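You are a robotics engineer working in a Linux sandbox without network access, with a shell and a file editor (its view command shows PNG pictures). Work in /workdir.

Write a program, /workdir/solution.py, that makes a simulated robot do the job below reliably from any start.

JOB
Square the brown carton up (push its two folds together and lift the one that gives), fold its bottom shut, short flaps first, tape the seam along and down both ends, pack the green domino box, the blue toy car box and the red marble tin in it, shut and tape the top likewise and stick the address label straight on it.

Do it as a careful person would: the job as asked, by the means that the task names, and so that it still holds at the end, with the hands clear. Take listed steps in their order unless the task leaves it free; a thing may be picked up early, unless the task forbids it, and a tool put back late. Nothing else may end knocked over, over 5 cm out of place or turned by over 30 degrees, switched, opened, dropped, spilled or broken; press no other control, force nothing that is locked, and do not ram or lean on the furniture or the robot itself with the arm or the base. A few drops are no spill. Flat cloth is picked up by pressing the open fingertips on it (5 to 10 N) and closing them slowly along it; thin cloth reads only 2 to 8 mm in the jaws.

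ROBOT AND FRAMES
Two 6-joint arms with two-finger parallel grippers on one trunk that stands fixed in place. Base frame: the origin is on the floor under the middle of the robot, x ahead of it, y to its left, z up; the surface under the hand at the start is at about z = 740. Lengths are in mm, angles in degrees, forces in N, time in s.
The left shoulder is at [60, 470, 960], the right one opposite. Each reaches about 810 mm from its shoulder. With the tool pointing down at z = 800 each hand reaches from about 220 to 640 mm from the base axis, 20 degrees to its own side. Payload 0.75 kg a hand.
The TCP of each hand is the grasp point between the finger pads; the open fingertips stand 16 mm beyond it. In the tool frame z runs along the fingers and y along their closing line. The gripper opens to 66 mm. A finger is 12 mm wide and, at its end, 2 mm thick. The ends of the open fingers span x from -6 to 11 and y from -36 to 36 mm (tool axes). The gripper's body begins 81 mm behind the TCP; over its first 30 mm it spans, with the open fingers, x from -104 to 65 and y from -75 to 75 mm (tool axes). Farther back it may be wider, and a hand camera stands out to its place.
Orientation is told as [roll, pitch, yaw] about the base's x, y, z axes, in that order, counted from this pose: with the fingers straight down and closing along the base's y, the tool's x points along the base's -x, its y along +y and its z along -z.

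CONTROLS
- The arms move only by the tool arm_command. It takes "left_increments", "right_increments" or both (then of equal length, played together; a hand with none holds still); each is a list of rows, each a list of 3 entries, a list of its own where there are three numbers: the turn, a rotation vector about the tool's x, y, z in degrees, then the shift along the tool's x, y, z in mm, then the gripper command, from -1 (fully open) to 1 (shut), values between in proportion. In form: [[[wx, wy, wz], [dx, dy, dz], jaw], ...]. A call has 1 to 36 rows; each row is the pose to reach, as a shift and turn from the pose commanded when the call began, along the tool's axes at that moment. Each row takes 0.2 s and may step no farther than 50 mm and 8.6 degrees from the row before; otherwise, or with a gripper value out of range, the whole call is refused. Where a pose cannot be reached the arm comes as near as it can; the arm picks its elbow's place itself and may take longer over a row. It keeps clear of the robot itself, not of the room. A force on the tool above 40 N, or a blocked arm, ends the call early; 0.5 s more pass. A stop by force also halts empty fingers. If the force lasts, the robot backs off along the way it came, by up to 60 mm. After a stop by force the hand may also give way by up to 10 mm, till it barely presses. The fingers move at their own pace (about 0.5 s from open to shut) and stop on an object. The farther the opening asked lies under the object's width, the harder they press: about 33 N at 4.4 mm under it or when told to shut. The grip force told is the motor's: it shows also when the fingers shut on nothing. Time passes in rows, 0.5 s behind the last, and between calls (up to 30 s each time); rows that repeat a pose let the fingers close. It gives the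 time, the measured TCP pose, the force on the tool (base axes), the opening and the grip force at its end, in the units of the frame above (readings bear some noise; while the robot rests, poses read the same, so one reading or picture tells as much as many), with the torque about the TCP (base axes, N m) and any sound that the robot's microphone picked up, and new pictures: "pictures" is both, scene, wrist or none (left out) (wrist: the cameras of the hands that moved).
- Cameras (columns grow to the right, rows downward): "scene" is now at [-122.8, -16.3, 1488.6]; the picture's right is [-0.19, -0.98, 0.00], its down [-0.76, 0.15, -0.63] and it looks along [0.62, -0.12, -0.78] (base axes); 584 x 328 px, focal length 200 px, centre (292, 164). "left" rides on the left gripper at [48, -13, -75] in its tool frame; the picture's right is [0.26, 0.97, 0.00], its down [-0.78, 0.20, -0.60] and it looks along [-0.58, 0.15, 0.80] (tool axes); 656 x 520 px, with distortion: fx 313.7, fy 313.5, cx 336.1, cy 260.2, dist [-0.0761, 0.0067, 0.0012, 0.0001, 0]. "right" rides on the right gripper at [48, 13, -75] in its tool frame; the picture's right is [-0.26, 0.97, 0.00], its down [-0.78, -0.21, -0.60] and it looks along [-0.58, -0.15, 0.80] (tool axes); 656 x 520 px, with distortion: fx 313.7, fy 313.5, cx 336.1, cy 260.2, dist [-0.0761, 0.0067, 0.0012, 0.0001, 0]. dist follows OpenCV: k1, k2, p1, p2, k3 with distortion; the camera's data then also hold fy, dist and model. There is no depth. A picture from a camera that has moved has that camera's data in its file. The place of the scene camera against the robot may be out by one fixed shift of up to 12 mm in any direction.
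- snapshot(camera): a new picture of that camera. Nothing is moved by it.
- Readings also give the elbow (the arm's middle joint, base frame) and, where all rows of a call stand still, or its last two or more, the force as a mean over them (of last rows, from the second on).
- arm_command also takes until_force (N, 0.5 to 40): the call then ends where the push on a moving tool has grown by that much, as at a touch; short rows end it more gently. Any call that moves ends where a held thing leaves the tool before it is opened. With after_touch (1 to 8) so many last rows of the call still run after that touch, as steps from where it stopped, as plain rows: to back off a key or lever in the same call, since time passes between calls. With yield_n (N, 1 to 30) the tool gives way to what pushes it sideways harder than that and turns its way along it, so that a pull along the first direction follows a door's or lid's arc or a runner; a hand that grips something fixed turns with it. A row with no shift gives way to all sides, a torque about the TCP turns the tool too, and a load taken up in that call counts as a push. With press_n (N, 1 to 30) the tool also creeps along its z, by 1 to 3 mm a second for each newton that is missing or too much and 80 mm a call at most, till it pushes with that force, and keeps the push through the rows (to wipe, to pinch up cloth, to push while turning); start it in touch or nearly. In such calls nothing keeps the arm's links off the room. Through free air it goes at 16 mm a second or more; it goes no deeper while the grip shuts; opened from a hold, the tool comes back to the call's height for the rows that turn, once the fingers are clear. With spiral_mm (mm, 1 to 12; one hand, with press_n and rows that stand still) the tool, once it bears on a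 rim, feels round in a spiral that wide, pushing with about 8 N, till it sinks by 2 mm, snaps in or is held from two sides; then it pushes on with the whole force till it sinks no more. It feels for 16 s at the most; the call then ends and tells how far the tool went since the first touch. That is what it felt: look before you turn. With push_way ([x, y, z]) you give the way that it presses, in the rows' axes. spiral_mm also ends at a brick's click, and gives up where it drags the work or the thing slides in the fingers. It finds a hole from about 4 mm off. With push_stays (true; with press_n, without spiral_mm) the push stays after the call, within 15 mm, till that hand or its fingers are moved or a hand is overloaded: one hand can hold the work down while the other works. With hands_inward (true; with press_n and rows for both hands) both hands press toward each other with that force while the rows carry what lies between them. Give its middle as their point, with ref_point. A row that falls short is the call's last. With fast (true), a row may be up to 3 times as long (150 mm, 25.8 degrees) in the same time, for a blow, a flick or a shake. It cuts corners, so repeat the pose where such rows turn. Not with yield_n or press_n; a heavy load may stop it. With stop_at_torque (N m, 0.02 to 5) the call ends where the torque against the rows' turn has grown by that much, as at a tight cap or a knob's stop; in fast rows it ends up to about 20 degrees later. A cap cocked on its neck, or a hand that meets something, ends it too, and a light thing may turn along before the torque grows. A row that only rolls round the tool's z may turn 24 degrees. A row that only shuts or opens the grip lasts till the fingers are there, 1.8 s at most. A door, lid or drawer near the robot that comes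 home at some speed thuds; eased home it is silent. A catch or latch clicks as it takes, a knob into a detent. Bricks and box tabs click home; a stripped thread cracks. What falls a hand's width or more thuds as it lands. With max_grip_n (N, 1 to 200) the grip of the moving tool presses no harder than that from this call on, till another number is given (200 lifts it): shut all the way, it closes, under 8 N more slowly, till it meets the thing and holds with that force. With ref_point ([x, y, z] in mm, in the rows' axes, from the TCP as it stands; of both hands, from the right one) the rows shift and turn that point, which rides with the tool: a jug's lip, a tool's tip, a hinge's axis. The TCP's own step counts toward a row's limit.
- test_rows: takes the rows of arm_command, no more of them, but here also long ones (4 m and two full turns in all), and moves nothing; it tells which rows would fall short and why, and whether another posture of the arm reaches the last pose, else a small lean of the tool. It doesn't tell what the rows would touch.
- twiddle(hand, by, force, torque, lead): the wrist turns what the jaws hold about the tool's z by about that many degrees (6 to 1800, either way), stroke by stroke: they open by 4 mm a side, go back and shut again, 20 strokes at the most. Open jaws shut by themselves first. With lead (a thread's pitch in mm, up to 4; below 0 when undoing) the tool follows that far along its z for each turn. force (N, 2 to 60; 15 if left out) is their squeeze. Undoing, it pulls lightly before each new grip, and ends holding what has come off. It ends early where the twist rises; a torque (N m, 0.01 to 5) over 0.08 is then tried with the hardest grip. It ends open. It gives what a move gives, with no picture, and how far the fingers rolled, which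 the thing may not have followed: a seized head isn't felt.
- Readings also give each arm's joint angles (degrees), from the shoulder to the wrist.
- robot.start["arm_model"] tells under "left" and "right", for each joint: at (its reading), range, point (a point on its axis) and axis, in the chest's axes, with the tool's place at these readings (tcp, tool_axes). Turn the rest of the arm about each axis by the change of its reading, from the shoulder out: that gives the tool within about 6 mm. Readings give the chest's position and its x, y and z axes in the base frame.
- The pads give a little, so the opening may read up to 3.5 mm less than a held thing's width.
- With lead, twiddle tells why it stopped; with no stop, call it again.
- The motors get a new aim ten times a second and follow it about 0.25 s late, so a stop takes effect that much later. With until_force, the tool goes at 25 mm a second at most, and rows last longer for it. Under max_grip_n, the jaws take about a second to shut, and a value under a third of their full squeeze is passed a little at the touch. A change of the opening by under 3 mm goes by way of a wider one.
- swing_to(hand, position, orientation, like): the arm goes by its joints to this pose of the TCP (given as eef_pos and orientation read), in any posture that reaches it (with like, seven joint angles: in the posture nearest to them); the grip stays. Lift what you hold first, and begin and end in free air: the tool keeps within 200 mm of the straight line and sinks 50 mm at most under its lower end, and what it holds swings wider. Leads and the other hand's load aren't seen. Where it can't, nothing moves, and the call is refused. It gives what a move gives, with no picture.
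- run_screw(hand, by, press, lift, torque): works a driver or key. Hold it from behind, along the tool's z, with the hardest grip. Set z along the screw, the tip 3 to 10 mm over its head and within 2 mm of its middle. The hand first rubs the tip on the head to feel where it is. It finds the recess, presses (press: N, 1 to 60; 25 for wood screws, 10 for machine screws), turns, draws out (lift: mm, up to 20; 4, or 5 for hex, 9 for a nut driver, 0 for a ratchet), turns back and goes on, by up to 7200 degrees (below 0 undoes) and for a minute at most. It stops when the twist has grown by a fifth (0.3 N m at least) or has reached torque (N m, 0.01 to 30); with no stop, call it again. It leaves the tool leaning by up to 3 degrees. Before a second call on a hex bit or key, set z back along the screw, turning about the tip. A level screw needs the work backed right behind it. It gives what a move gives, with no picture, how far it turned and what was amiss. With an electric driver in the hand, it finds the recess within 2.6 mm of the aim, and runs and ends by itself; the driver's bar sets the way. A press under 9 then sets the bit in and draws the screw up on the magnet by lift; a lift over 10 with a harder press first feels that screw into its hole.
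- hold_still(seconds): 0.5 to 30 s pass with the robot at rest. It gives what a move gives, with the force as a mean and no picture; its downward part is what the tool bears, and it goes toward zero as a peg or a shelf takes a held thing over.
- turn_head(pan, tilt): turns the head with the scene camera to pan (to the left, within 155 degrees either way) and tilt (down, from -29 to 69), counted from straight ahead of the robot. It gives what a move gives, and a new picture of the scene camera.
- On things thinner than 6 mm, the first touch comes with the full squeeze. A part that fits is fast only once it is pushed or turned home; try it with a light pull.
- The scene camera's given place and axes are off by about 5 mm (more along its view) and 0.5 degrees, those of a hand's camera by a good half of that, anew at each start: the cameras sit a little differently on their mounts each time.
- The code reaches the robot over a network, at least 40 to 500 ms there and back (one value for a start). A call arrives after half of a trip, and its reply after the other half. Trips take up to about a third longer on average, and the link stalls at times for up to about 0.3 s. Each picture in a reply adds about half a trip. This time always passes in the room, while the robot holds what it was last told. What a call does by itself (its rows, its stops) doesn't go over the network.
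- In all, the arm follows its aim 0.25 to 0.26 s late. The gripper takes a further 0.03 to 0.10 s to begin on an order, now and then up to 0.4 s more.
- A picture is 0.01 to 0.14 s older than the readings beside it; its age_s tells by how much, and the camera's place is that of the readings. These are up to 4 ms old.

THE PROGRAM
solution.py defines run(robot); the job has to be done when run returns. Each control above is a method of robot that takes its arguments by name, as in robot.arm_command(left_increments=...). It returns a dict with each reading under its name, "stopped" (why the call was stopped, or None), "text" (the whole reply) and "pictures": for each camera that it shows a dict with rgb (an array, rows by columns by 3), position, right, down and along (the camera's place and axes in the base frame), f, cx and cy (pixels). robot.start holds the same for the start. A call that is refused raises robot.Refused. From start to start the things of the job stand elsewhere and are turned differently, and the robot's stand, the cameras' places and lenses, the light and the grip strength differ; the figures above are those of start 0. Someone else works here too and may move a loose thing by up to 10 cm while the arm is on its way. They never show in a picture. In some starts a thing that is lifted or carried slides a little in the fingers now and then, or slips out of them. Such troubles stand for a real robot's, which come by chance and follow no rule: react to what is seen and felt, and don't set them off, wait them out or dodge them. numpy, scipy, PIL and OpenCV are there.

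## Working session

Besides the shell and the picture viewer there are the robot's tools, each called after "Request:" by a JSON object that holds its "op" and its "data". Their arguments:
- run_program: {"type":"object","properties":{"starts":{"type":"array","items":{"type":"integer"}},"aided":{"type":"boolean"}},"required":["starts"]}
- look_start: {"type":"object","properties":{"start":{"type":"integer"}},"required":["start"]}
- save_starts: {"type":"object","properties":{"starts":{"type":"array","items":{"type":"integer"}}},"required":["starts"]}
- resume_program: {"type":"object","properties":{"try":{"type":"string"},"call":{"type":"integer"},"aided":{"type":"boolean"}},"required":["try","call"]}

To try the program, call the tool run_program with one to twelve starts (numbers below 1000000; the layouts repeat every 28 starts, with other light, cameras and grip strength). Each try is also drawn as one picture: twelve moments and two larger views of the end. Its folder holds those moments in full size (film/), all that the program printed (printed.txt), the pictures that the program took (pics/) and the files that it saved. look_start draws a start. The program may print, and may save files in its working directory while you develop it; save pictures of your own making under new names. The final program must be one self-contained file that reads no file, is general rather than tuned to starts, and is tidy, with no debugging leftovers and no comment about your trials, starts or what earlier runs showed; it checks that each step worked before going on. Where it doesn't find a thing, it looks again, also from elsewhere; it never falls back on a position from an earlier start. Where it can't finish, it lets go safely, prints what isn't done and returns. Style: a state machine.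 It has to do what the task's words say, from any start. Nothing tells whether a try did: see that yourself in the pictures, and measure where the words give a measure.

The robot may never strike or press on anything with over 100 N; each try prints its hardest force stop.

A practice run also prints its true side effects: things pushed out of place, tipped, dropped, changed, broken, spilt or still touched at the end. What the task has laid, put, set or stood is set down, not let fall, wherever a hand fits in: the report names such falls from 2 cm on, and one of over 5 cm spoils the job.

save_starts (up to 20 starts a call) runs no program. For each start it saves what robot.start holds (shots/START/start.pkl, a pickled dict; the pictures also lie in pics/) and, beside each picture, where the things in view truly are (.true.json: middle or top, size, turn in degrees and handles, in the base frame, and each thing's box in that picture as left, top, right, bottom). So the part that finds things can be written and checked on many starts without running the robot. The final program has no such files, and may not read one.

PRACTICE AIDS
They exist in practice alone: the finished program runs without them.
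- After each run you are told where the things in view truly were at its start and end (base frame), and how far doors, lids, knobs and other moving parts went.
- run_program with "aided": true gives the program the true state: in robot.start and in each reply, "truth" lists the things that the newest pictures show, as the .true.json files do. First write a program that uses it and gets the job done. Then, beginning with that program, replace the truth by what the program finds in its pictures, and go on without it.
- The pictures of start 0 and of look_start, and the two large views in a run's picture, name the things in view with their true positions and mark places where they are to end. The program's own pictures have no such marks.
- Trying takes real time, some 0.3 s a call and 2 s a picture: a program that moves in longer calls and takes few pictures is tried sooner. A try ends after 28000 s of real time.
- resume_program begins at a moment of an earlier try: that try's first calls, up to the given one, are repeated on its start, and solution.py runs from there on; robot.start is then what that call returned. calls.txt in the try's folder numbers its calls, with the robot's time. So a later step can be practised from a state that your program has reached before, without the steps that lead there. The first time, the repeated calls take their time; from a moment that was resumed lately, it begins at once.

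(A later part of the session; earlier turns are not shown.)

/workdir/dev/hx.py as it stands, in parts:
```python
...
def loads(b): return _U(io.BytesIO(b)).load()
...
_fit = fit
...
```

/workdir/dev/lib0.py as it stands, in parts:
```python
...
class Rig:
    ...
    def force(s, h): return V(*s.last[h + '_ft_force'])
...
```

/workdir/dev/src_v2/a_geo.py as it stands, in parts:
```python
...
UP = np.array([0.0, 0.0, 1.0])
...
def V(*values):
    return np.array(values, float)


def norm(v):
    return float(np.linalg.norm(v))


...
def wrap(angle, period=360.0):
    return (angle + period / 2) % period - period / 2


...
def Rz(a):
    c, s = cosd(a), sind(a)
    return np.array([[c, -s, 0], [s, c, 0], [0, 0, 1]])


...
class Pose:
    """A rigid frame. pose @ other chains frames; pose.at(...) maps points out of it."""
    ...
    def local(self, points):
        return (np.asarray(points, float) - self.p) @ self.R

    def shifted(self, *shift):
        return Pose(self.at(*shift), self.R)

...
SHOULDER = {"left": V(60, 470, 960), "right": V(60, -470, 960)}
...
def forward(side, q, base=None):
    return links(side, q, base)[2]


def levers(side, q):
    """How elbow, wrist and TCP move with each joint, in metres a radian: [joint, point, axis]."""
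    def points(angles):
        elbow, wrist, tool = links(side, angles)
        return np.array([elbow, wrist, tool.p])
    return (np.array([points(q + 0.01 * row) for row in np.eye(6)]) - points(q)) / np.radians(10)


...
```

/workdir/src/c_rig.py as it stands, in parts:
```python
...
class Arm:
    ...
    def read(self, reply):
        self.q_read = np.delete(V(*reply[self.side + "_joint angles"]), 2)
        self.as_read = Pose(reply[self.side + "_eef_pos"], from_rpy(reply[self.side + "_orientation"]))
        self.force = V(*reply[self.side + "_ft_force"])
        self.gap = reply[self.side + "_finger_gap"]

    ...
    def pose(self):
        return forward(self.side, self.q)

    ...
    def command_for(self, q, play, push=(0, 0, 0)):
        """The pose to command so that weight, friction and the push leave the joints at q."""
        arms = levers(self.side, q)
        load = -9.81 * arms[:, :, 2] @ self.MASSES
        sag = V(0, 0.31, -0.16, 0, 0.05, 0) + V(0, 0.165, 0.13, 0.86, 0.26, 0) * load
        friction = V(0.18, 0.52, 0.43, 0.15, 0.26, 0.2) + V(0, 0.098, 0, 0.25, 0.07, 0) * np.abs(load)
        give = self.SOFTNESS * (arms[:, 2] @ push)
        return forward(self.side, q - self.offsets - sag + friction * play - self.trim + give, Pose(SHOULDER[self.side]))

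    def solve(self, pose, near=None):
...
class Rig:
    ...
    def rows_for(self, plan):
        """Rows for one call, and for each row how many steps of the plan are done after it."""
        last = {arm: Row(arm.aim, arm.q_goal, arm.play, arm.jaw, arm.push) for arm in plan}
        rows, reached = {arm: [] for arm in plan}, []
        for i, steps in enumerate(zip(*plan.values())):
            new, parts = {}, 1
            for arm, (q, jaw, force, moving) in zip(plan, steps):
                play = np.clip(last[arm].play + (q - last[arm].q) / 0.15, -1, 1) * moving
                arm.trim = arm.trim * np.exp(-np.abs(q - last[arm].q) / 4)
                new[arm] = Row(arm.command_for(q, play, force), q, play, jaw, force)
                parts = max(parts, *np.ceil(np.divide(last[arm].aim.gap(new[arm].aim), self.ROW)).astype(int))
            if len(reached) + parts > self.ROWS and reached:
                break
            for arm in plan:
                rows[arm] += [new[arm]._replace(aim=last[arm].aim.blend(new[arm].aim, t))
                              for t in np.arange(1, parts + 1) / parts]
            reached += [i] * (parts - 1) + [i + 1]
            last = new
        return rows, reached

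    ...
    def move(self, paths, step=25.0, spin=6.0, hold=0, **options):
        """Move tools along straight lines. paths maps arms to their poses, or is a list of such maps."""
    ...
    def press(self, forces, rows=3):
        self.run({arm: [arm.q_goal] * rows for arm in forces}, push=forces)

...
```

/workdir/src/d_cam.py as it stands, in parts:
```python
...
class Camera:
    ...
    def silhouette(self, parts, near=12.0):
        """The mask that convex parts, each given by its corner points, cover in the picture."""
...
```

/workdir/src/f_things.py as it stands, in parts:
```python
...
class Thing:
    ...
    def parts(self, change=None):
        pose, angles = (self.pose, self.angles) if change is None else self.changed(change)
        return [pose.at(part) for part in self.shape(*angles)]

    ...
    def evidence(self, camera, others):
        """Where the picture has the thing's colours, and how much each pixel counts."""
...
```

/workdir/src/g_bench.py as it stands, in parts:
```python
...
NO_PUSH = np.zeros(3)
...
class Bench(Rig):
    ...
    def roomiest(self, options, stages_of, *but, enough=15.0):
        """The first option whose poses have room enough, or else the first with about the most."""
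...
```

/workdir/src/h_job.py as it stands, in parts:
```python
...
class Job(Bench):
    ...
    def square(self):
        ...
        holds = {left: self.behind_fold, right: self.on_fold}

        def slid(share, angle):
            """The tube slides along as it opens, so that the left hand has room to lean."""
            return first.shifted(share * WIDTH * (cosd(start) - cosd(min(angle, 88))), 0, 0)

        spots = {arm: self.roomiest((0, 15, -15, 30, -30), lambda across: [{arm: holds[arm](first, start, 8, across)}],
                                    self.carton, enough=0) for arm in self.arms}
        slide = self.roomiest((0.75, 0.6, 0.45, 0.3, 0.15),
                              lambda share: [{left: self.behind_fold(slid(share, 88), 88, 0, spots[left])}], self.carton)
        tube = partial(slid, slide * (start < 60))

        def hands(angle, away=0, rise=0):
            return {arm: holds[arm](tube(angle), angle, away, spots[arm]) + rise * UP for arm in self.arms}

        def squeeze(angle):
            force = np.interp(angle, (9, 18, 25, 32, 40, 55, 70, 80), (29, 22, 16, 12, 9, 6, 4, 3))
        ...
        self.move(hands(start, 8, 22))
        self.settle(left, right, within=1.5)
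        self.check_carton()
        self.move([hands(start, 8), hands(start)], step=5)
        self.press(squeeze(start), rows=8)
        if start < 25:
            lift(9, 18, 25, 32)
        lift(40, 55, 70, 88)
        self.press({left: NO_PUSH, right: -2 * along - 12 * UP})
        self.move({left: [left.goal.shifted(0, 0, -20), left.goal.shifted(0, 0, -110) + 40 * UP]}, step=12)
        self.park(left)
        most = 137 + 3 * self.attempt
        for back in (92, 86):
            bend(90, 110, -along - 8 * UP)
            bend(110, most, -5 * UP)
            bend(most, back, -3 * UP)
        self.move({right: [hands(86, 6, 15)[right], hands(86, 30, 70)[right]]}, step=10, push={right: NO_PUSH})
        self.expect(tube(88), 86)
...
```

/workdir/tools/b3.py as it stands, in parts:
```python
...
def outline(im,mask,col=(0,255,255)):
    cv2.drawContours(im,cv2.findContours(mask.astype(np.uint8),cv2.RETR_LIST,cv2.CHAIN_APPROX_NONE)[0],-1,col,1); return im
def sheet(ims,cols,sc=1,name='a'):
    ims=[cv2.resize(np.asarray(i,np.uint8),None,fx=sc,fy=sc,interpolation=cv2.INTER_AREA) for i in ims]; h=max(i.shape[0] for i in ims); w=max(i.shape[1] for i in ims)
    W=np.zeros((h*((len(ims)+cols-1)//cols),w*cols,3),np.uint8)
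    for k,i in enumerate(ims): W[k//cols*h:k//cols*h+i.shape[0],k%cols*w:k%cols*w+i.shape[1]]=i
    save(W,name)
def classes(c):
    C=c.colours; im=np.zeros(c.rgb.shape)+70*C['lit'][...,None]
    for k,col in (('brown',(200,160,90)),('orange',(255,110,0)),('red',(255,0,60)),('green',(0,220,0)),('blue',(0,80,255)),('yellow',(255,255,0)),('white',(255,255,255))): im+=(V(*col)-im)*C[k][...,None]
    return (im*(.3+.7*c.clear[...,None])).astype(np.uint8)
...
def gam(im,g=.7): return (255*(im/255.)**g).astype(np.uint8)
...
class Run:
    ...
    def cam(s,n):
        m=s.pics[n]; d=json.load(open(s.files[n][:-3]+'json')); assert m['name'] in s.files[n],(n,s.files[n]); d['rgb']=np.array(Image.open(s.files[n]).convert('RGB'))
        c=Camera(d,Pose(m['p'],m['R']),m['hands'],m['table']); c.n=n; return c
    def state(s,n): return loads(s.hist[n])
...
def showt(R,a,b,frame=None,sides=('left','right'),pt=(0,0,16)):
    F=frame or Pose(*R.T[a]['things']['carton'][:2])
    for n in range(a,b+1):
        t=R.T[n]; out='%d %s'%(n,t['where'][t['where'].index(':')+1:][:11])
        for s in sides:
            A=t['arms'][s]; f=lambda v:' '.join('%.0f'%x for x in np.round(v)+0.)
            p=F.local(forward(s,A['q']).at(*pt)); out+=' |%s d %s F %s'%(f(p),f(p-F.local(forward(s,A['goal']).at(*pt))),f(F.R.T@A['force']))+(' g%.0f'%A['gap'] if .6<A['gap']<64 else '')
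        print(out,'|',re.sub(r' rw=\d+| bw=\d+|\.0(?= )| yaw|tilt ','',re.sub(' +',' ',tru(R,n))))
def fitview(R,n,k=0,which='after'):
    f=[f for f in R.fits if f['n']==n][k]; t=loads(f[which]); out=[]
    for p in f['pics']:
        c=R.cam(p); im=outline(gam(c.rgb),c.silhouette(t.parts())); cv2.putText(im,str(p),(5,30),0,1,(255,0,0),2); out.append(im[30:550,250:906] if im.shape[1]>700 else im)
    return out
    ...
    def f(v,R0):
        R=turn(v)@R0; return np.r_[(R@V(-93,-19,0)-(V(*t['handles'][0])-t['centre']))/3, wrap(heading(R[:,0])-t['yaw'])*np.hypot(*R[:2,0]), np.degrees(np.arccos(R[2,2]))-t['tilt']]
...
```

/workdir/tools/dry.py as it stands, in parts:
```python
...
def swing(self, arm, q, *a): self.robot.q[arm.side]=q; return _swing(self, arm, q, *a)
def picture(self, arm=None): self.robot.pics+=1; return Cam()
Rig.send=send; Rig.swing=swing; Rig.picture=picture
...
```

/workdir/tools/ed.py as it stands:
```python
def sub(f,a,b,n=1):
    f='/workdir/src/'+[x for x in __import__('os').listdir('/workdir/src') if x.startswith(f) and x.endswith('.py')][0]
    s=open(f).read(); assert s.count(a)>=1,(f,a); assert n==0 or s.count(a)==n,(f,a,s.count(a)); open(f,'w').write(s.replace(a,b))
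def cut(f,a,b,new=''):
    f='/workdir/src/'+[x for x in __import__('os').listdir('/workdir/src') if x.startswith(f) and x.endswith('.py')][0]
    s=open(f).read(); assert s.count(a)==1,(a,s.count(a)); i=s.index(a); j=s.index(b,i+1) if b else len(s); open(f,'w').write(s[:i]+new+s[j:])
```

```bash
cd /workdir && cat > /tmp/e.py <<'E'
exec(open('/workdir/tools/ed.py').read())
sub('c_','''        give = self.SOFTNESS * (arms[:, 2] @ push)
        return forward(self.side, q - self.offsets - sag + friction * play - self.trim + give, Pose(SHOULDER[self.side]))
''','''        return forward(self.side, q - self.offsets - sag + friction * play - self.trim + self.give(q, push), Pose(SHOULDER[self.side]))

    def give(self, q, push):
        """How far the joints give way under a push."""
        return self.SOFTNESS * (levers(self.side, q)[:, 2] @ push) if np.any(push) else np.zeros(6)
''')
sub('c_','''                play = np.clip(last[arm].play + (q - last[arm].q) / 0.15, -1, 1) * moving
''','''                urge = q - last[arm].q if norm(q - last[arm].q) > 0.01 else arm.give(q, force - last[arm].push)
                play = np.clip(last[arm].play + urge / 0.15, -1, 1) * moving
''')
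sub('c_','''    def picture(self, arm=None):''','''    def bear_down(self, arm, force):
        """Press down, and go lower till that is felt."""
        self.press({arm: -force * UP})
        for _ in range(3):
            if arm.force[2] < 0.75 * force:
                self.move({arm: arm.goal - 3 * UP})

    def picture(self, arm=None):''')
sub('h_','''        self.press({left: NO_PUSH, right: -2 * along - 12 * UP})
''','''        self.press({left: NO_PUSH})
        self.bear_down(right, 13)
''')
sub('h_','''self.roomiest((0.75, 0.6, 0.45, 0.3, 0.15),''','''self.roomiest(sorted((0.15, 0.3, 0.45, 0.6, 0.75), reverse=not self.attempt),''')
E
python3 /tmp/e.py; W=200 tools/log 066 14 | tail -42;  cat > /tmp/a.py <<'E'
exec(open('/workdir/tools/b3.py').read())
R=Run('066/14'); print([(k,R.state(k)['state']) for k in sorted(R.hist)][12:])
showt(R,313,350)
E
python3 /tmp/a.py
```

```text
square: the carton does not stay square
#80 t190 == recover [497 -107] -95 [27] | [486 -104 742] -95 lw=26 rt=1
#84 t197 == square [497 -106] -96 [27] | [486 -104 742] -95 lw=26 rt=1
#110 t258 == stand_up [495 -170] -94 [85] | [487 -172 742] -94 lw=86 rt=1
#113 t269 has_moved carton q0.80 s0.87 d [-1 9 0] [0 0 -1] [85]
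#125 t294 == fold_bottom_ends [428 -57] -91 [2 5 1 -1 1] | [331 -59 876] -91 bt=2 ft=-0 lw=90 rt=1
#138 t325 == fold_bottom_sides [424 -51] -39 [3 95 95 -1 2] | [355 -117 876] -40 bt=-1 ft=1 lb=95 lw=88 rb=96 rt=1
#152 t363 == hold_shut [426 -49] -41 [2 90 90 37 48] | [356 -115 876] -41 bb=46 fb=46 ft=2 lb=88 lw=89 rb=94 rt=1
#164 t391 confirm carton q0.88 s0.76 d [-2 -11 0] [0 0 -1] [2 90 90 90 90]
#164 t391 == fetch_gun [418 -56] -41 [2 90 90 90 90] | [350 -120 876] -41 bb=90 bt=-4 fb=91 ft=7 lb=98 lw=89 rb=95 rt=1
#175 t414 == tape [418 -56] -41 [2 90 90 90 90] | [350 -120 876] -41 bb=90 bt=-4 fb=91 ft=7 lb=98 lw=89 rb=95 rt=1
#177 t420 check_hold tape gun q0.58 s0.69 d [4 0 2] [0 -6 0] err [5 -6 5]
#195 t463 ! tape:1640 roll>move heard: snap, rip
#198 t469 ! tape:1643 roll>move heard: snap
#208 t497 == check_tape [418 -56] -41 [2 90 90 90 90] | [356 -111 876] -41 bb=90 bt=2 fb=90 ft=1 lb=93 lw=89 rb=95 rt=1
#213 t506 confirm carton q0.79 s0.91 d [0 12 0] [0 0 1] [2 90 90 90 90]
#217 t517 == turn_over [425 -47] -41 [2 90 90 90 90] | [356 -111 876] -41 bb=90 bt=2 fb=90 ft=1 lb=93 lw=89 rb=95 rt=1
#232 t562 == pack [425 -52] -36 [1 4 0 0 4] | [369 -128 792] 144 bb=90 bt=1 fb=90 lb=90 lw=89 rb=90 rt=1
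#234 t569 confirm domino box q1.00 s0.96 d [-3 9 0] [0 0 4] err [-9 -1 0]
#243 t584 check_hold domino box q1.00 s0.65 d [0 0 -1] [0 0 0] err [-9 -5 -2]
#253 t601 == check_packed [425 -52] -36 [1 4 0 0 4] | [369 -128 792] 144 bb=90 bt=1 fb=90 lb=90 lw=89 rb=90 rt=1
#256 t604 confirm carton q0.72 s0.86 d [5 4 0] [0 0 -1] [0 5 4 -5 8]
#256 t604 == pack [431 -52] -37 [0 5 4 -5 8] | [369 -128 792] 144 bb=90 bt=1 fb=90 lb=90 lw=89 rb=90 rt=1
#269 t633 check_hold toy car box q0.95 s0.80 d [-1 0 -3] [0 2 0] err [-10 -6 5]
#281 t653 == check_packed [431 -52] -37 [0 5 4 -5 8] | [367 -130 792] 144 bb=90 bt=1 fb=90 lb=90 lw=89 rb=90 rt=1
#284 t656 == pack [429 -54] -37 [0 6 4 -5 7] | [367 -130 792] 144 bb=90 bt=1 fb=90 lb=90 lw=89 rb=90 rt=1
#297 t683 check_hold marble tin q1.00 s0.81 d [0 0 -1] [0 0 0] err [-9 -5 2]
#307 t699 == check_packed [429 -54] -37 [0 6 4 -5 7] | [367 -131 792] 144 bb=90 bt=1 fb=90 ft=-2 lb=90 lw=89 rb=90 rt=1
#312 t705 == fold_top [427 -59] -35 [-1 1 0 -15 4] | [367 -131 792] 144 bb=90 bt=1 fb=90 ft=-2 lb=90 lw=89 rb=90 rt=1
#323 t739 ! fold_top:1556 fold_long>approach stopped in row 3 (right hand): the force on the tool passed its limit at 48 N
fold_top: stopped in row 3 (right hand): the force on the tool passed its limit at 48 N
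#323 t739 == recover [427 -59] -35 [-1 95 95 -15 4] | [349 -136 796] 138 tilt 85 bb=90 bt=1 fb=90 ft=2 lb=90 lt=71 lw=89 rb=90 rt=114
#334 t760 confirm carton q0.81 s0.92 d [2 -11 0] [0 0 -7] [-1 95 90 -1 3]
#334 t760 == fold_top [422 -69] -41 [-1 95 90 -1 3] | [355 -137 792] 138 bb=90 bt=1 fb=90 ft=1 lb=90 lt=71 lw=89 rb=90 rt=66
#350 t806 ! fold_top:1556 fold_long>press stopped in row 3 (right hand): the force on the tool passed its limit at 47 N
fold_top: stopped in row 3 (right hand): the force on the tool passed its limit at 47 N
#350 t806 == recover [422 -69] -41 [-1 95 95 -1 3] | [398 -110 792] 140 bb=90 bt=1 fb=90 ft=1 lb=90 lt=75 lw=89 rb=90 rt=95
#361 t827 confirm carton q0.85 s0.91 d [10 58 0] [0 0 4] [0 100 92 0 4]
#361 t827 == fold_top [468 -32] -37 [0 100 92 0 4] | [404 -104 792] 142 bb=90 bt=1 fb=90 ft=1 lb=90 lt=74 lw=89 rb=90 rt=66
fold_top: the right hand cannot reach [631. -137. 904.]
#362 t840 == recover [468 -32] -37 [0 100 92 0 4] | [404 -104 792] 142 bb=90 bt=1 fb=90 ft=1 lb=90 lt=74 lw=89 rb=90 rt=66
#362 t840 end
[(217, 'turn_over'), (232, 'pack'), (253, 'check_packed'), (256, 'pack'), (281, 'check_packed'), (284, 'pack'), (307, 'check_packed'), (312, 'fold_top'), (323, 'recover'), (334, 'fold_top'), (350, 'recover'), (361, 'fold_top'), (362, 'recover')]
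313 1550 approa |-150 64 150 d 1 -1 -1 F 0 -1 0 |55 -164 353 d 0 -1 1 F 0 2 0 | [ 367 -131 792] 144 90 bb=90 bt=1 ft=-2 lb=90 lw=89 rb=90 rt=1
314 1550 approa |-151 64 150 d 0 -1 -1 F 1 -1 -1 |193 20 148 d 0 0 -1 F -2 -4 -3 | [ 367 -131 792] 144 90 bb=90 bt=1 ft=-2 lb=90 lw=89 rb=90 rt=1
315 1550 approa |-151 64 150 d 0 -1 -1 F 1 -1 -1 |193 20 148 d 0 0 -1 F -2 -4 -3 | [ 367 -131 792] 144 90 bb=90 bt=1 ft=-2 lb=90 lw=89 rb=90 rt=1
316 1551 move>r |-75 65 113 d 3 0 5 F -4 3 6 |112 19 106 d 7 -1 5 F 3 1 7 | [ 367 -131 792] 144 90 bb=90 bt=1 ft=-2 lb=90 lt=86 lw=89 rb=90 rt=83
317 1552 move>r |-75 65 99 d 2 0 1 F -1 1 6 |113 21 76 d 0 1 4 F -4 -7 6 | [ 367 -131 792] 144 90 bb=90 bt=1 ft=-2 lb=90 lt=123 lw=89 rb=90 rt=103
318 1553 pinch_ |-75 66 98 d 2 1 0 F -1 1 6 |110 24 74 d -8 4 5 F -8 -13 7 g38 | [ 374 -134 792] 145 90 bb=90 bt=1 ft=-2 lb=90 lt=127 lw=89 rb=90 rt=105
319 1553 pinch_ |-74 66 98 d 2 1 0 F -1 0 6 |110 24 74 d -1 4 5 F 4 13 -2 g41 | [ 375 -135 792] 145 90 bb=90 bt=1 ft=-2 lb=90 lt=126 lw=89 rb=90 rt=106
320 1553 pinch_ |-74 66 99 d 3 1 1 F 0 0 6 |158 19 168 d 0 -1 -1 F -5 -11 -2 g41 | [ 373 -135 792] 144 90 bb=90 bt=1 ft=-1 lb=90 lt=72 lw=89 rb=90 rt=106
321 1554 grip>r |-74 66 98 d 2 1 0 F -1 0 5 g48 |159 19 168 d 1 -1 -1 F -5 -10 -2 g41 | [ 373 -135 792] 144 90 bb=90 bt=1 ft=-1 lb=90 lt=72 lw=89 rb=90 rt=106
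322 1556 fold_l |-74 66 97 d 2 1 -1 F -1 0 4 g48 |-55 -104 189 d 5 11 30 F 3 -2 20 | [ 349 -136 796] 138 84 bb=90 bt=1 ft=3 lb=90 lt=71 lw=89 rb=90 rt=114
323 1556 fold_l |-74 66 96 d 2 1 -2 F -1 0 1 g48 |-55 -105 189 d 5 10 30 F 3 -2 4 | [ 349 -136 796] 138 85 bb=90 bt=1 ft=2 lb=90 lt=71 lw=89 rb=90 rt=114
324 1775 back_o |-95 63 188 d 2 -2 14 F 1 0 -2 g48 |-54 -105 189 d 0 0 0 F 1 0 0 | [ 355 -137 792] 138 90 bb=90 bt=1 ft=1 lb=90 lt=71 lw=89 rb=90 rt=66
325 1775 back_o |-95 63 188 d 2 -2 15 F 2 -1 -3 g48 |-62 -113 173 d -7 -8 -16 F 1 0 2 g20 | [ 355 -137 792] 138 90 bb=90 bt=1 ft=1 lb=90 lt=71 lw=89 rb=90 rt=66
326 1775 back_o |-94 63 190 d 2 -2 16 F 2 0 -2 g48 |-61 -121 274 d -6 0 5 F 0 0 -4 g20 | [ 355 -137 792] 138 90 bb=90 bt=1 ft=1 lb=90 lt=71 lw=89 rb=90 rt=66
327 1775 back_o |-296 444 307 d -3 1 2 F -1 0 -1 |-61 -121 276 d -6 0 8 F 1 2 -2 g20 | [ 355 -137 792] 138 90 bb=90 bt=1 ft=1 lb=90 lt=71 lw=89 rb=90 rt=66
328 1775 back_o |-296 444 307 d -3 1 3 F -1 0 -2 |243 -331 312 d -1 2 4 F -5 -4 -4 | [ 355 -137 792] 138 90 ft=1 lt=71 lw=89
329 1775 back_o |-296 444 307 d -3 1 3 F -2 -1 0 |245 -333 310 d 1 0 2 F 1 -1 3 | [ 355 -137 792] 138 90 ft=1 lt=71 lw=89
330 1777 look_a |-139 114 358 d -2 3 9 F 3 -1 1 |245 -334 309 d 1 -1 1 F 0 -1 2 | [ 355 -137 792] 138 90 bb=90 bt=1 ft=1 lt=71 lw=89 rb=90 rt=66
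331 1777 look_a |-139 114 358 d -2 3 9 F 3 -1 1 |245 -334 309 d 1 -1 1 F 0 -1 2 | [ 355 -137 792] 138 90 bb=90 bt=1 ft=1 lt=71 lw=89 rb=90 rt=66
332 1777 look_a |-139 113 358 d -2 3 9 F 3 0 1 |62 -180 348 d 0 0 0 F 1 1 0 | [ 355 -137 792] 138 90 bb=90 bt=1 ft=1 lb=90 lt=71 lw=89 rb=90 rt=66
333 1777 look_a |-139 113 358 d -2 3 9 F 3 0 1 |62 -180 348 d 0 0 0 F 1 1 0 | [ 355 -137 792] 138 90 bb=90 bt=1 ft=1 lb=90 lt=71 lw=89 rb=90 rt=66
334 1777 look_a |-139 113 358 d -2 3 9 F 3 0 1 |62 -180 348 d 0 0 0 F 1 1 0 | [ 355 -137 792] 138 90 bb=90 bt=1 ft=1 lb=90 lt=71 lw=89 rb=90 rt=66
335 1550 approa |-137 70 162 d 3 -1 11 F 1 1 -4 |62 -180 349 d 0 0 1 F 1 0 1 | [ 355 -137 792] 138 90 bb=90 bt=1 ft=1 lb=90 lt=71 lw=89 rb=90 rt=66
336 1550 approa |-137 69 163 d 4 -1 12 F 0 -1 0 |62 -180 349 d 0 0 1 F 1 0 0 | [ 355 -137 792] 138 90 bb=90 bt=1 ft=1 lb=90 lt=71 lw=89 rb=90 rt=66
337 1550 approa |-137 69 163 d 4 -1 12 F -1 -1 0 |196 -13 147 d 0 0 -2 F 5 8 0 | [ 355 -137 792] 138 90 bb=90 bt=1 ft=1 lb=90 lt=71 lw=89 rb=90 rt=66
338 1550 approa |-143 71 147 d -2 0 -4 F 1 -2 -2 |196 -13 147 d 0 0 -2 F 2 5 0 | [ 355 -137 792] 138 90 bb=90 bt=1 ft=1 lb=90 lt=71 lw=89 rb=90 rt=66
339 1550 approa |-139 69 154 d 1 -1 3 F 1 -1 -2 |196 -13 147 d 0 0 -2 F 2 5 -1 | [ 355 -137 792] 138 90 bb=90 bt=1 ft=1 lb=90 lt=71 lw=89 rb=90 rt=66
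340 1550 approa |-139 69 154 d 1 -1 3 F 1 -1 -2 |196 -13 147 d 0 0 -2 F 2 5 -1 | [ 355 -137 792] 138 90 bb=90 bt=1 ft=1 lb=90 lt=71 lw=89 rb=90 rt=66
341 1551 move>r |-64 61 121 d 4 -1 13 F -5 1 4 |110 -3 103 d 2 0 2 F 1 0 5 | [ 355 -137 792] 138 90 bb=90 bt=1 ft=1 lb=90 lt=90 lw=89 rb=90 rt=74
342 1552 move>r |-62 61 107 d 4 -1 9 F -2 1 4 |116 -3 74 d -1 2 3 F -2 -1 5 | [ 355 -137 792] 138 90 bb=90 bt=1 ft=1 lb=90 lt=124 lw=89 rb=90 rt=92
343 1553 pinch_ |-62 62 106 d 4 0 8 F -3 0 4 |114 0 74 d -7 5 5 F -6 -10 7 g39 | [ 361 -140 792] 138 90 bb=90 bt=1 ft=1 lb=90 lt=127 lw=89 rb=90 rt=93
344 1553 pinch_ |-62 62 107 d 5 0 9 F -3 1 4 |114 -1 73 d -1 3 4 F 3 11 1 g42 | [ 361 -141 792] 138 90 bb=90 bt=1 ft=1 lb=90 lt=126 lw=89 rb=90 rt=93
345 1553 pinch_ |-62 62 106 d 5 0 8 F -2 1 4 |163 -10 168 d 1 0 -1 F -5 -11 -2 g40 | [ 360 -141 792] 138 90 bb=90 bt=1 ft=1 lb=90 lt=75 lw=89 rb=90 rt=93
346 1554 grip>r |-62 62 106 d 5 0 8 F 0 1 4 g48 |163 -9 169 d 1 0 0 F -5 -8 -2 g40 | [ 360 -141 792] 138 90 bb=90 bt=1 ft=1 lb=90 lt=75 lw=89 rb=90 rt=93
347 1556 fold_l |-62 62 106 d 5 0 8 F 1 -1 4 g48 |-71 -119 159 d 0 0 0 F 1 0 -1 | [ 360 -141 792] 138 90 bb=90 bt=1 ft=1 lb=90 lt=75 lw=89 rb=90 rt=94
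348 1556 fold_l |-62 62 106 d 5 0 8 F 1 -1 4 g48 |-71 -119 159 d 0 0 0 F 1 0 -1 | [ 360 -141 792] 138 90 bb=90 bt=1 ft=1 lb=90 lt=75 lw=89 rb=90 rt=94
349 1556 fold_l |-52 104 105 d 15 42 7 F 3 23 3 g52 |-64 -49 103 d -2 -7 0 F -2 -29 19 | [ 398 -110 792] 140 90 bb=90 bt=1 ft=1 lb=90 lt=75 lw=89 rb=90 rt=95
350 1556 fold_l |-51 105 105 d 16 43 7 F 1 2 1 g49 |-63 -49 102 d -2 -8 -1 F 1 -4 5 | [ 398 -110 792] 140 90 bb=90 bt=1 ft=1 lb=90 lt=75 lw=89 rb=90 rt=95
```

```bash
cd /workdir && cat > /tmp/a.py <<'E'
exec(open('/workdir/tools/b3.py').read())
R=Run('066/14')
def cframe(n):
    T={x['name']:x for x in R.T[n]['truth']}
    return T
for n in (252,253,280,281,306,307,312,318,320,345):
    T=cframe(n)
    c=T.get('brown carton'); 
    if n==252: print([ (k,v) for k,v in T.items() if 'carton' in k][:3])
    # carton frame from truth: centre is the middle of one long wall
    yaw=c['yaw']-180; F=Pose(V(*c['centre'][:2],740),Rz(yaw)).shifted(0,86.75,0)
    print(n,'carton',F.p.round(),yaw,'bel',R.T[n]['things']['carton'][0].round(),[(k.split()[1],F.local(v['centre']).round(),round(wrap(v['yaw']-yaw,180)),v['tilt']) for k,v in T.items() if 'box' in k or 'tin' in k])
ims=fitview(R,312); c=R.cam([f for f in R.fits if f['n']==312][0]['pics'][0])
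ims2=[classes(R.cam(p)) for p in [f for f in R.fits if f['n']==312][0]['pics']]
ims2=[i[30:550,250:906] if i.shape[1]>700 else i for i in ims2]
sheet(ims+ims2,3,.8)
E
python3 /tmp/a.py
```

```text
[('brown carton', {'name': 'brown carton', 'centre': [369.0, -128.0, 792.0], 'size': [240.0, 101.0, 4.0], 'yaw': 144.0, 'tilt': 90, 'foot_top_z': [742.0, 843.0]}), ('brown carton inside', {'name': 'brown carton inside', 'top': [419.0, -58.0, 748.0], 'size': [228.0, 158.0], 'yaw': 144.0}), ('brown carton front bottom flap', {'name': 'brown carton front bottom flap', 'centre': [394.0, -93.0, 742.0], 'handles': [[446.0, -88.0, 742.0]], 'moves': 'turns', 'axis': [0.81, -0.58, 0.0], 'pivot': [369.0, -128.0, 742.0], 'now': 90.3, 'shut_open': [90.0, 0.0]})]
252 carton [420. -58. 740.] -36.0 bel [425. -52. 740.] [('domino', array([-38., -46.,  30.]), 2, 12), ('toy', array([-184.,  308.,   20.]), -20, 0), ('marble', array([ 171., -385.,   26.]), 56, 0)]
253 carton [420. -58. 740.] -36.0 bel [425. -52. 740.] [('domino', array([-38., -48.,  25.]), 3, 0), ('toy', array([-184.,  308.,   20.]), -20, 0), ('marble', array([ 171., -385.,   26.]), 56, 0)]
280 carton [418. -60. 740.] -36.0 bel [431. -52. 740.] [('domino', array([-35., -50.,  25.]), 0, 3), ('toy', array([-12.,   7.,  27.]), 0, 0), ('marble', array([ 172., -382.,   26.]), 56, 0)]
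281 carton [418. -60. 740.] -36.0 bel [431. -52. 740.] [('domino', array([-34., -51.,  25.]), 0, 3), ('toy', array([-11.,   7.,  27.]), 0, 0), ('marble', array([ 172., -382.,   26.]), 56, 0)]
306 carton [418. -60. 740.] -36.0 bel [429. -54. 740.] [('domino', array([-34., -51.,  25.]), 0, 3), ('toy', array([ 7., -0., 27.]), 0, 0), ('marble', array([-74.,  35.,  33.]), 66, 0)]
307 carton [418. -61. 740.] -36.0 bel [429. -54. 740.] [('domino', array([-35., -50.,  25.]), 0, 3), ('toy', array([ 6.,  0., 27.]), 0, 0), ('marble', array([-75.,  35.,  33.]), 66, 0)]
312 carton [418. -61. 740.] -36.0 bel [429. -54. 740.] [('domino', array([-35., -50.,  25.]), 0, 3), ('toy', array([ 6.,  0., 27.]), 0, 0), ('marble', array([-75.,  35.,  33.]), 66, 0)]
318 carton [424. -63. 740.] -35.0 bel [427. -59. 740.] [('domino', array([-35., -51.,  25.]), 0, 3), ('toy', array([ 7., -0., 27.]), -1, 0), ('marble', array([-73.,  35.,  33.]), 66, 0)]
320 carton [424. -65. 740.] -36.0 bel [427. -59. 740.] [('domino', array([-36., -51.,  25.]), 0, 3), ('toy', array([ 5., -0., 27.]), 0, 0), ('marble', array([-75.,  35.,  33.]), 66, 0)]
345 carton [418. -77. 740.] -42.0 bel [422. -69. 740.] [('domino', array([-35., -51.,  25.]), 0, 3), ('toy', array([ 5., -1., 27.]), -1, 0), ('marble', array([-75.,  35.,  33.]), 66, 0)]
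```

View /workdir/view/a.png

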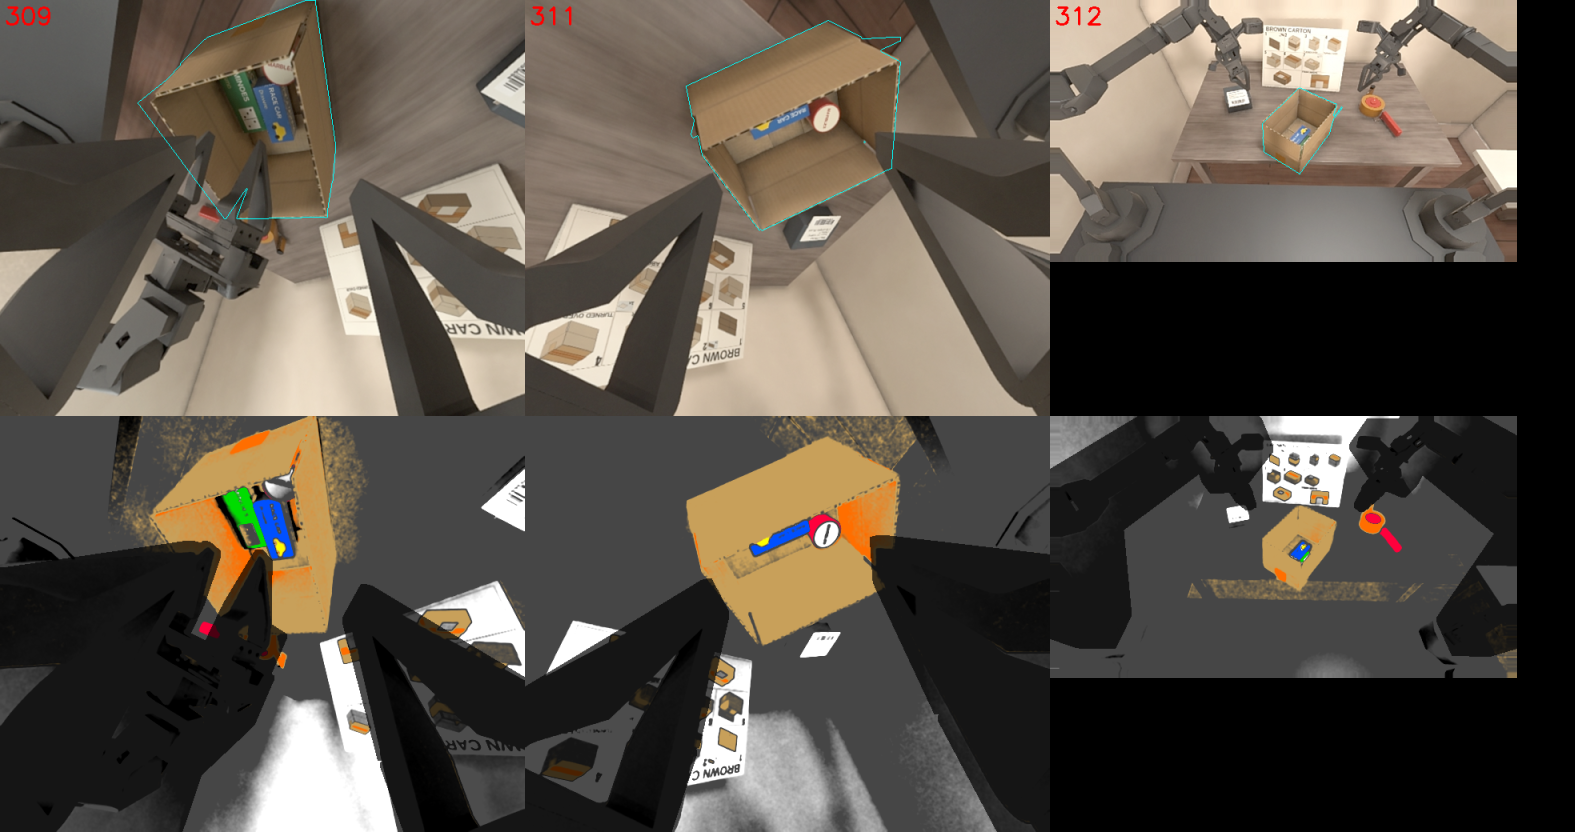

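```bash
cd /workdir && cat > /tmp/a.py <<'E'
exec(open('/workdir/tools/b3.py').read())
R=Run('066/14')
print([(f['n'],f['by'],f['pics'],np.round(f['match'],2),loads(f['thing']).angles,loads(f['after']).angles) for f in R.fits if 305<f['n']<316])
f=[f for f in R.fits if f['n']==312][0]
cams=[R.cam(p) for p in f['pics']]
for sel in ([0,1,2],[0],[1],[2],[0,1]):
  for co in (32,8):
    t=loads(f['thing']); m=_fit(t,[cams[i] for i in sel],f['spread'],f['others'],co); print(sel,co,np.round(m,2),t.pose.p,round(t.pose.yaw,1),t.angles)
t=loads(f['thing']); c=cams[0]; found,counts=t.evidence(c,f['others'])
sheet([outline(np.dstack([found*255*counts+60*(1-counts)]*3).astype(np.uint8),c.silhouette(t.parts())),outline(gam(c.rgb),c.silhouette(c.hands))],2)
E
python3 /tmp/a.py
```

```text
[(312, 'confirm', [309, 311, 312], array([0.8, 0.8]), array([-0.3,  5.9,  4. , -5.2,  7.3]), array([ -0.6,   0.9,   0.5, -15. ,   3.6])), (315, 'has_moved', [315], array([0.8, 0.8]), array([ -0.6,   0.9,   0.5, -15. ,   3.6]), array([ -0.6,   0.9,   0.5, -15. ,   3.6]))]
[0, 1, 2] 32 [0.8 0.8] [426.9 -58.6 740. ] -34.7 [ -0.6   0.9   0.5 -15.    3.6]
[0, 1, 2] 8 [0.8 0.8] [426.8 -58.6 740. ] -34.7 [-0.6  1.2  0.7 -4.8  3.6]
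[0] 32 [0.6 0.8] [432.6 -48.7 740. ] -40.2 [ -3.3 -16.2   3.2 -18.9  17.9]
[0] 8 [0.6 0.7] [431.3 -50.9 740. ] -38.7 [ -2.5  -2.2   2.9 -14.8  16.8]
[1] 32 [0.8 0.9] [424.5 -58.  740. ] -34.2 [ -0.5   2.3  -1.5 -28.9   2.9]
[1] 8 [0.9 0.9] [425.7 -58.3 740. ] -34.3 [-1.2  1.5 -0.3 -2.6  3.2]
[2] 32 [0.9 1. ] [422.3 -56.5 740. ] -35.3 [1.6 5.9 0.  0.5 3.7]
[2] 8 [0.9 1. ] [422.6 -56.7 740. ] -35.1 [ 1.9  1.3  0.  -0.1  3.6]
[0, 1] 32 [0.7 0.8] [426.7 -58.5 740. ] -34.7 [ -0.6   1.    0.3 -15.    3.5]
[0, 1] 8 [0.8 0.8] [426.7 -58.6 740. ] -34.8 [-0.7  1.2  0.3 -5.4  3.6]
```

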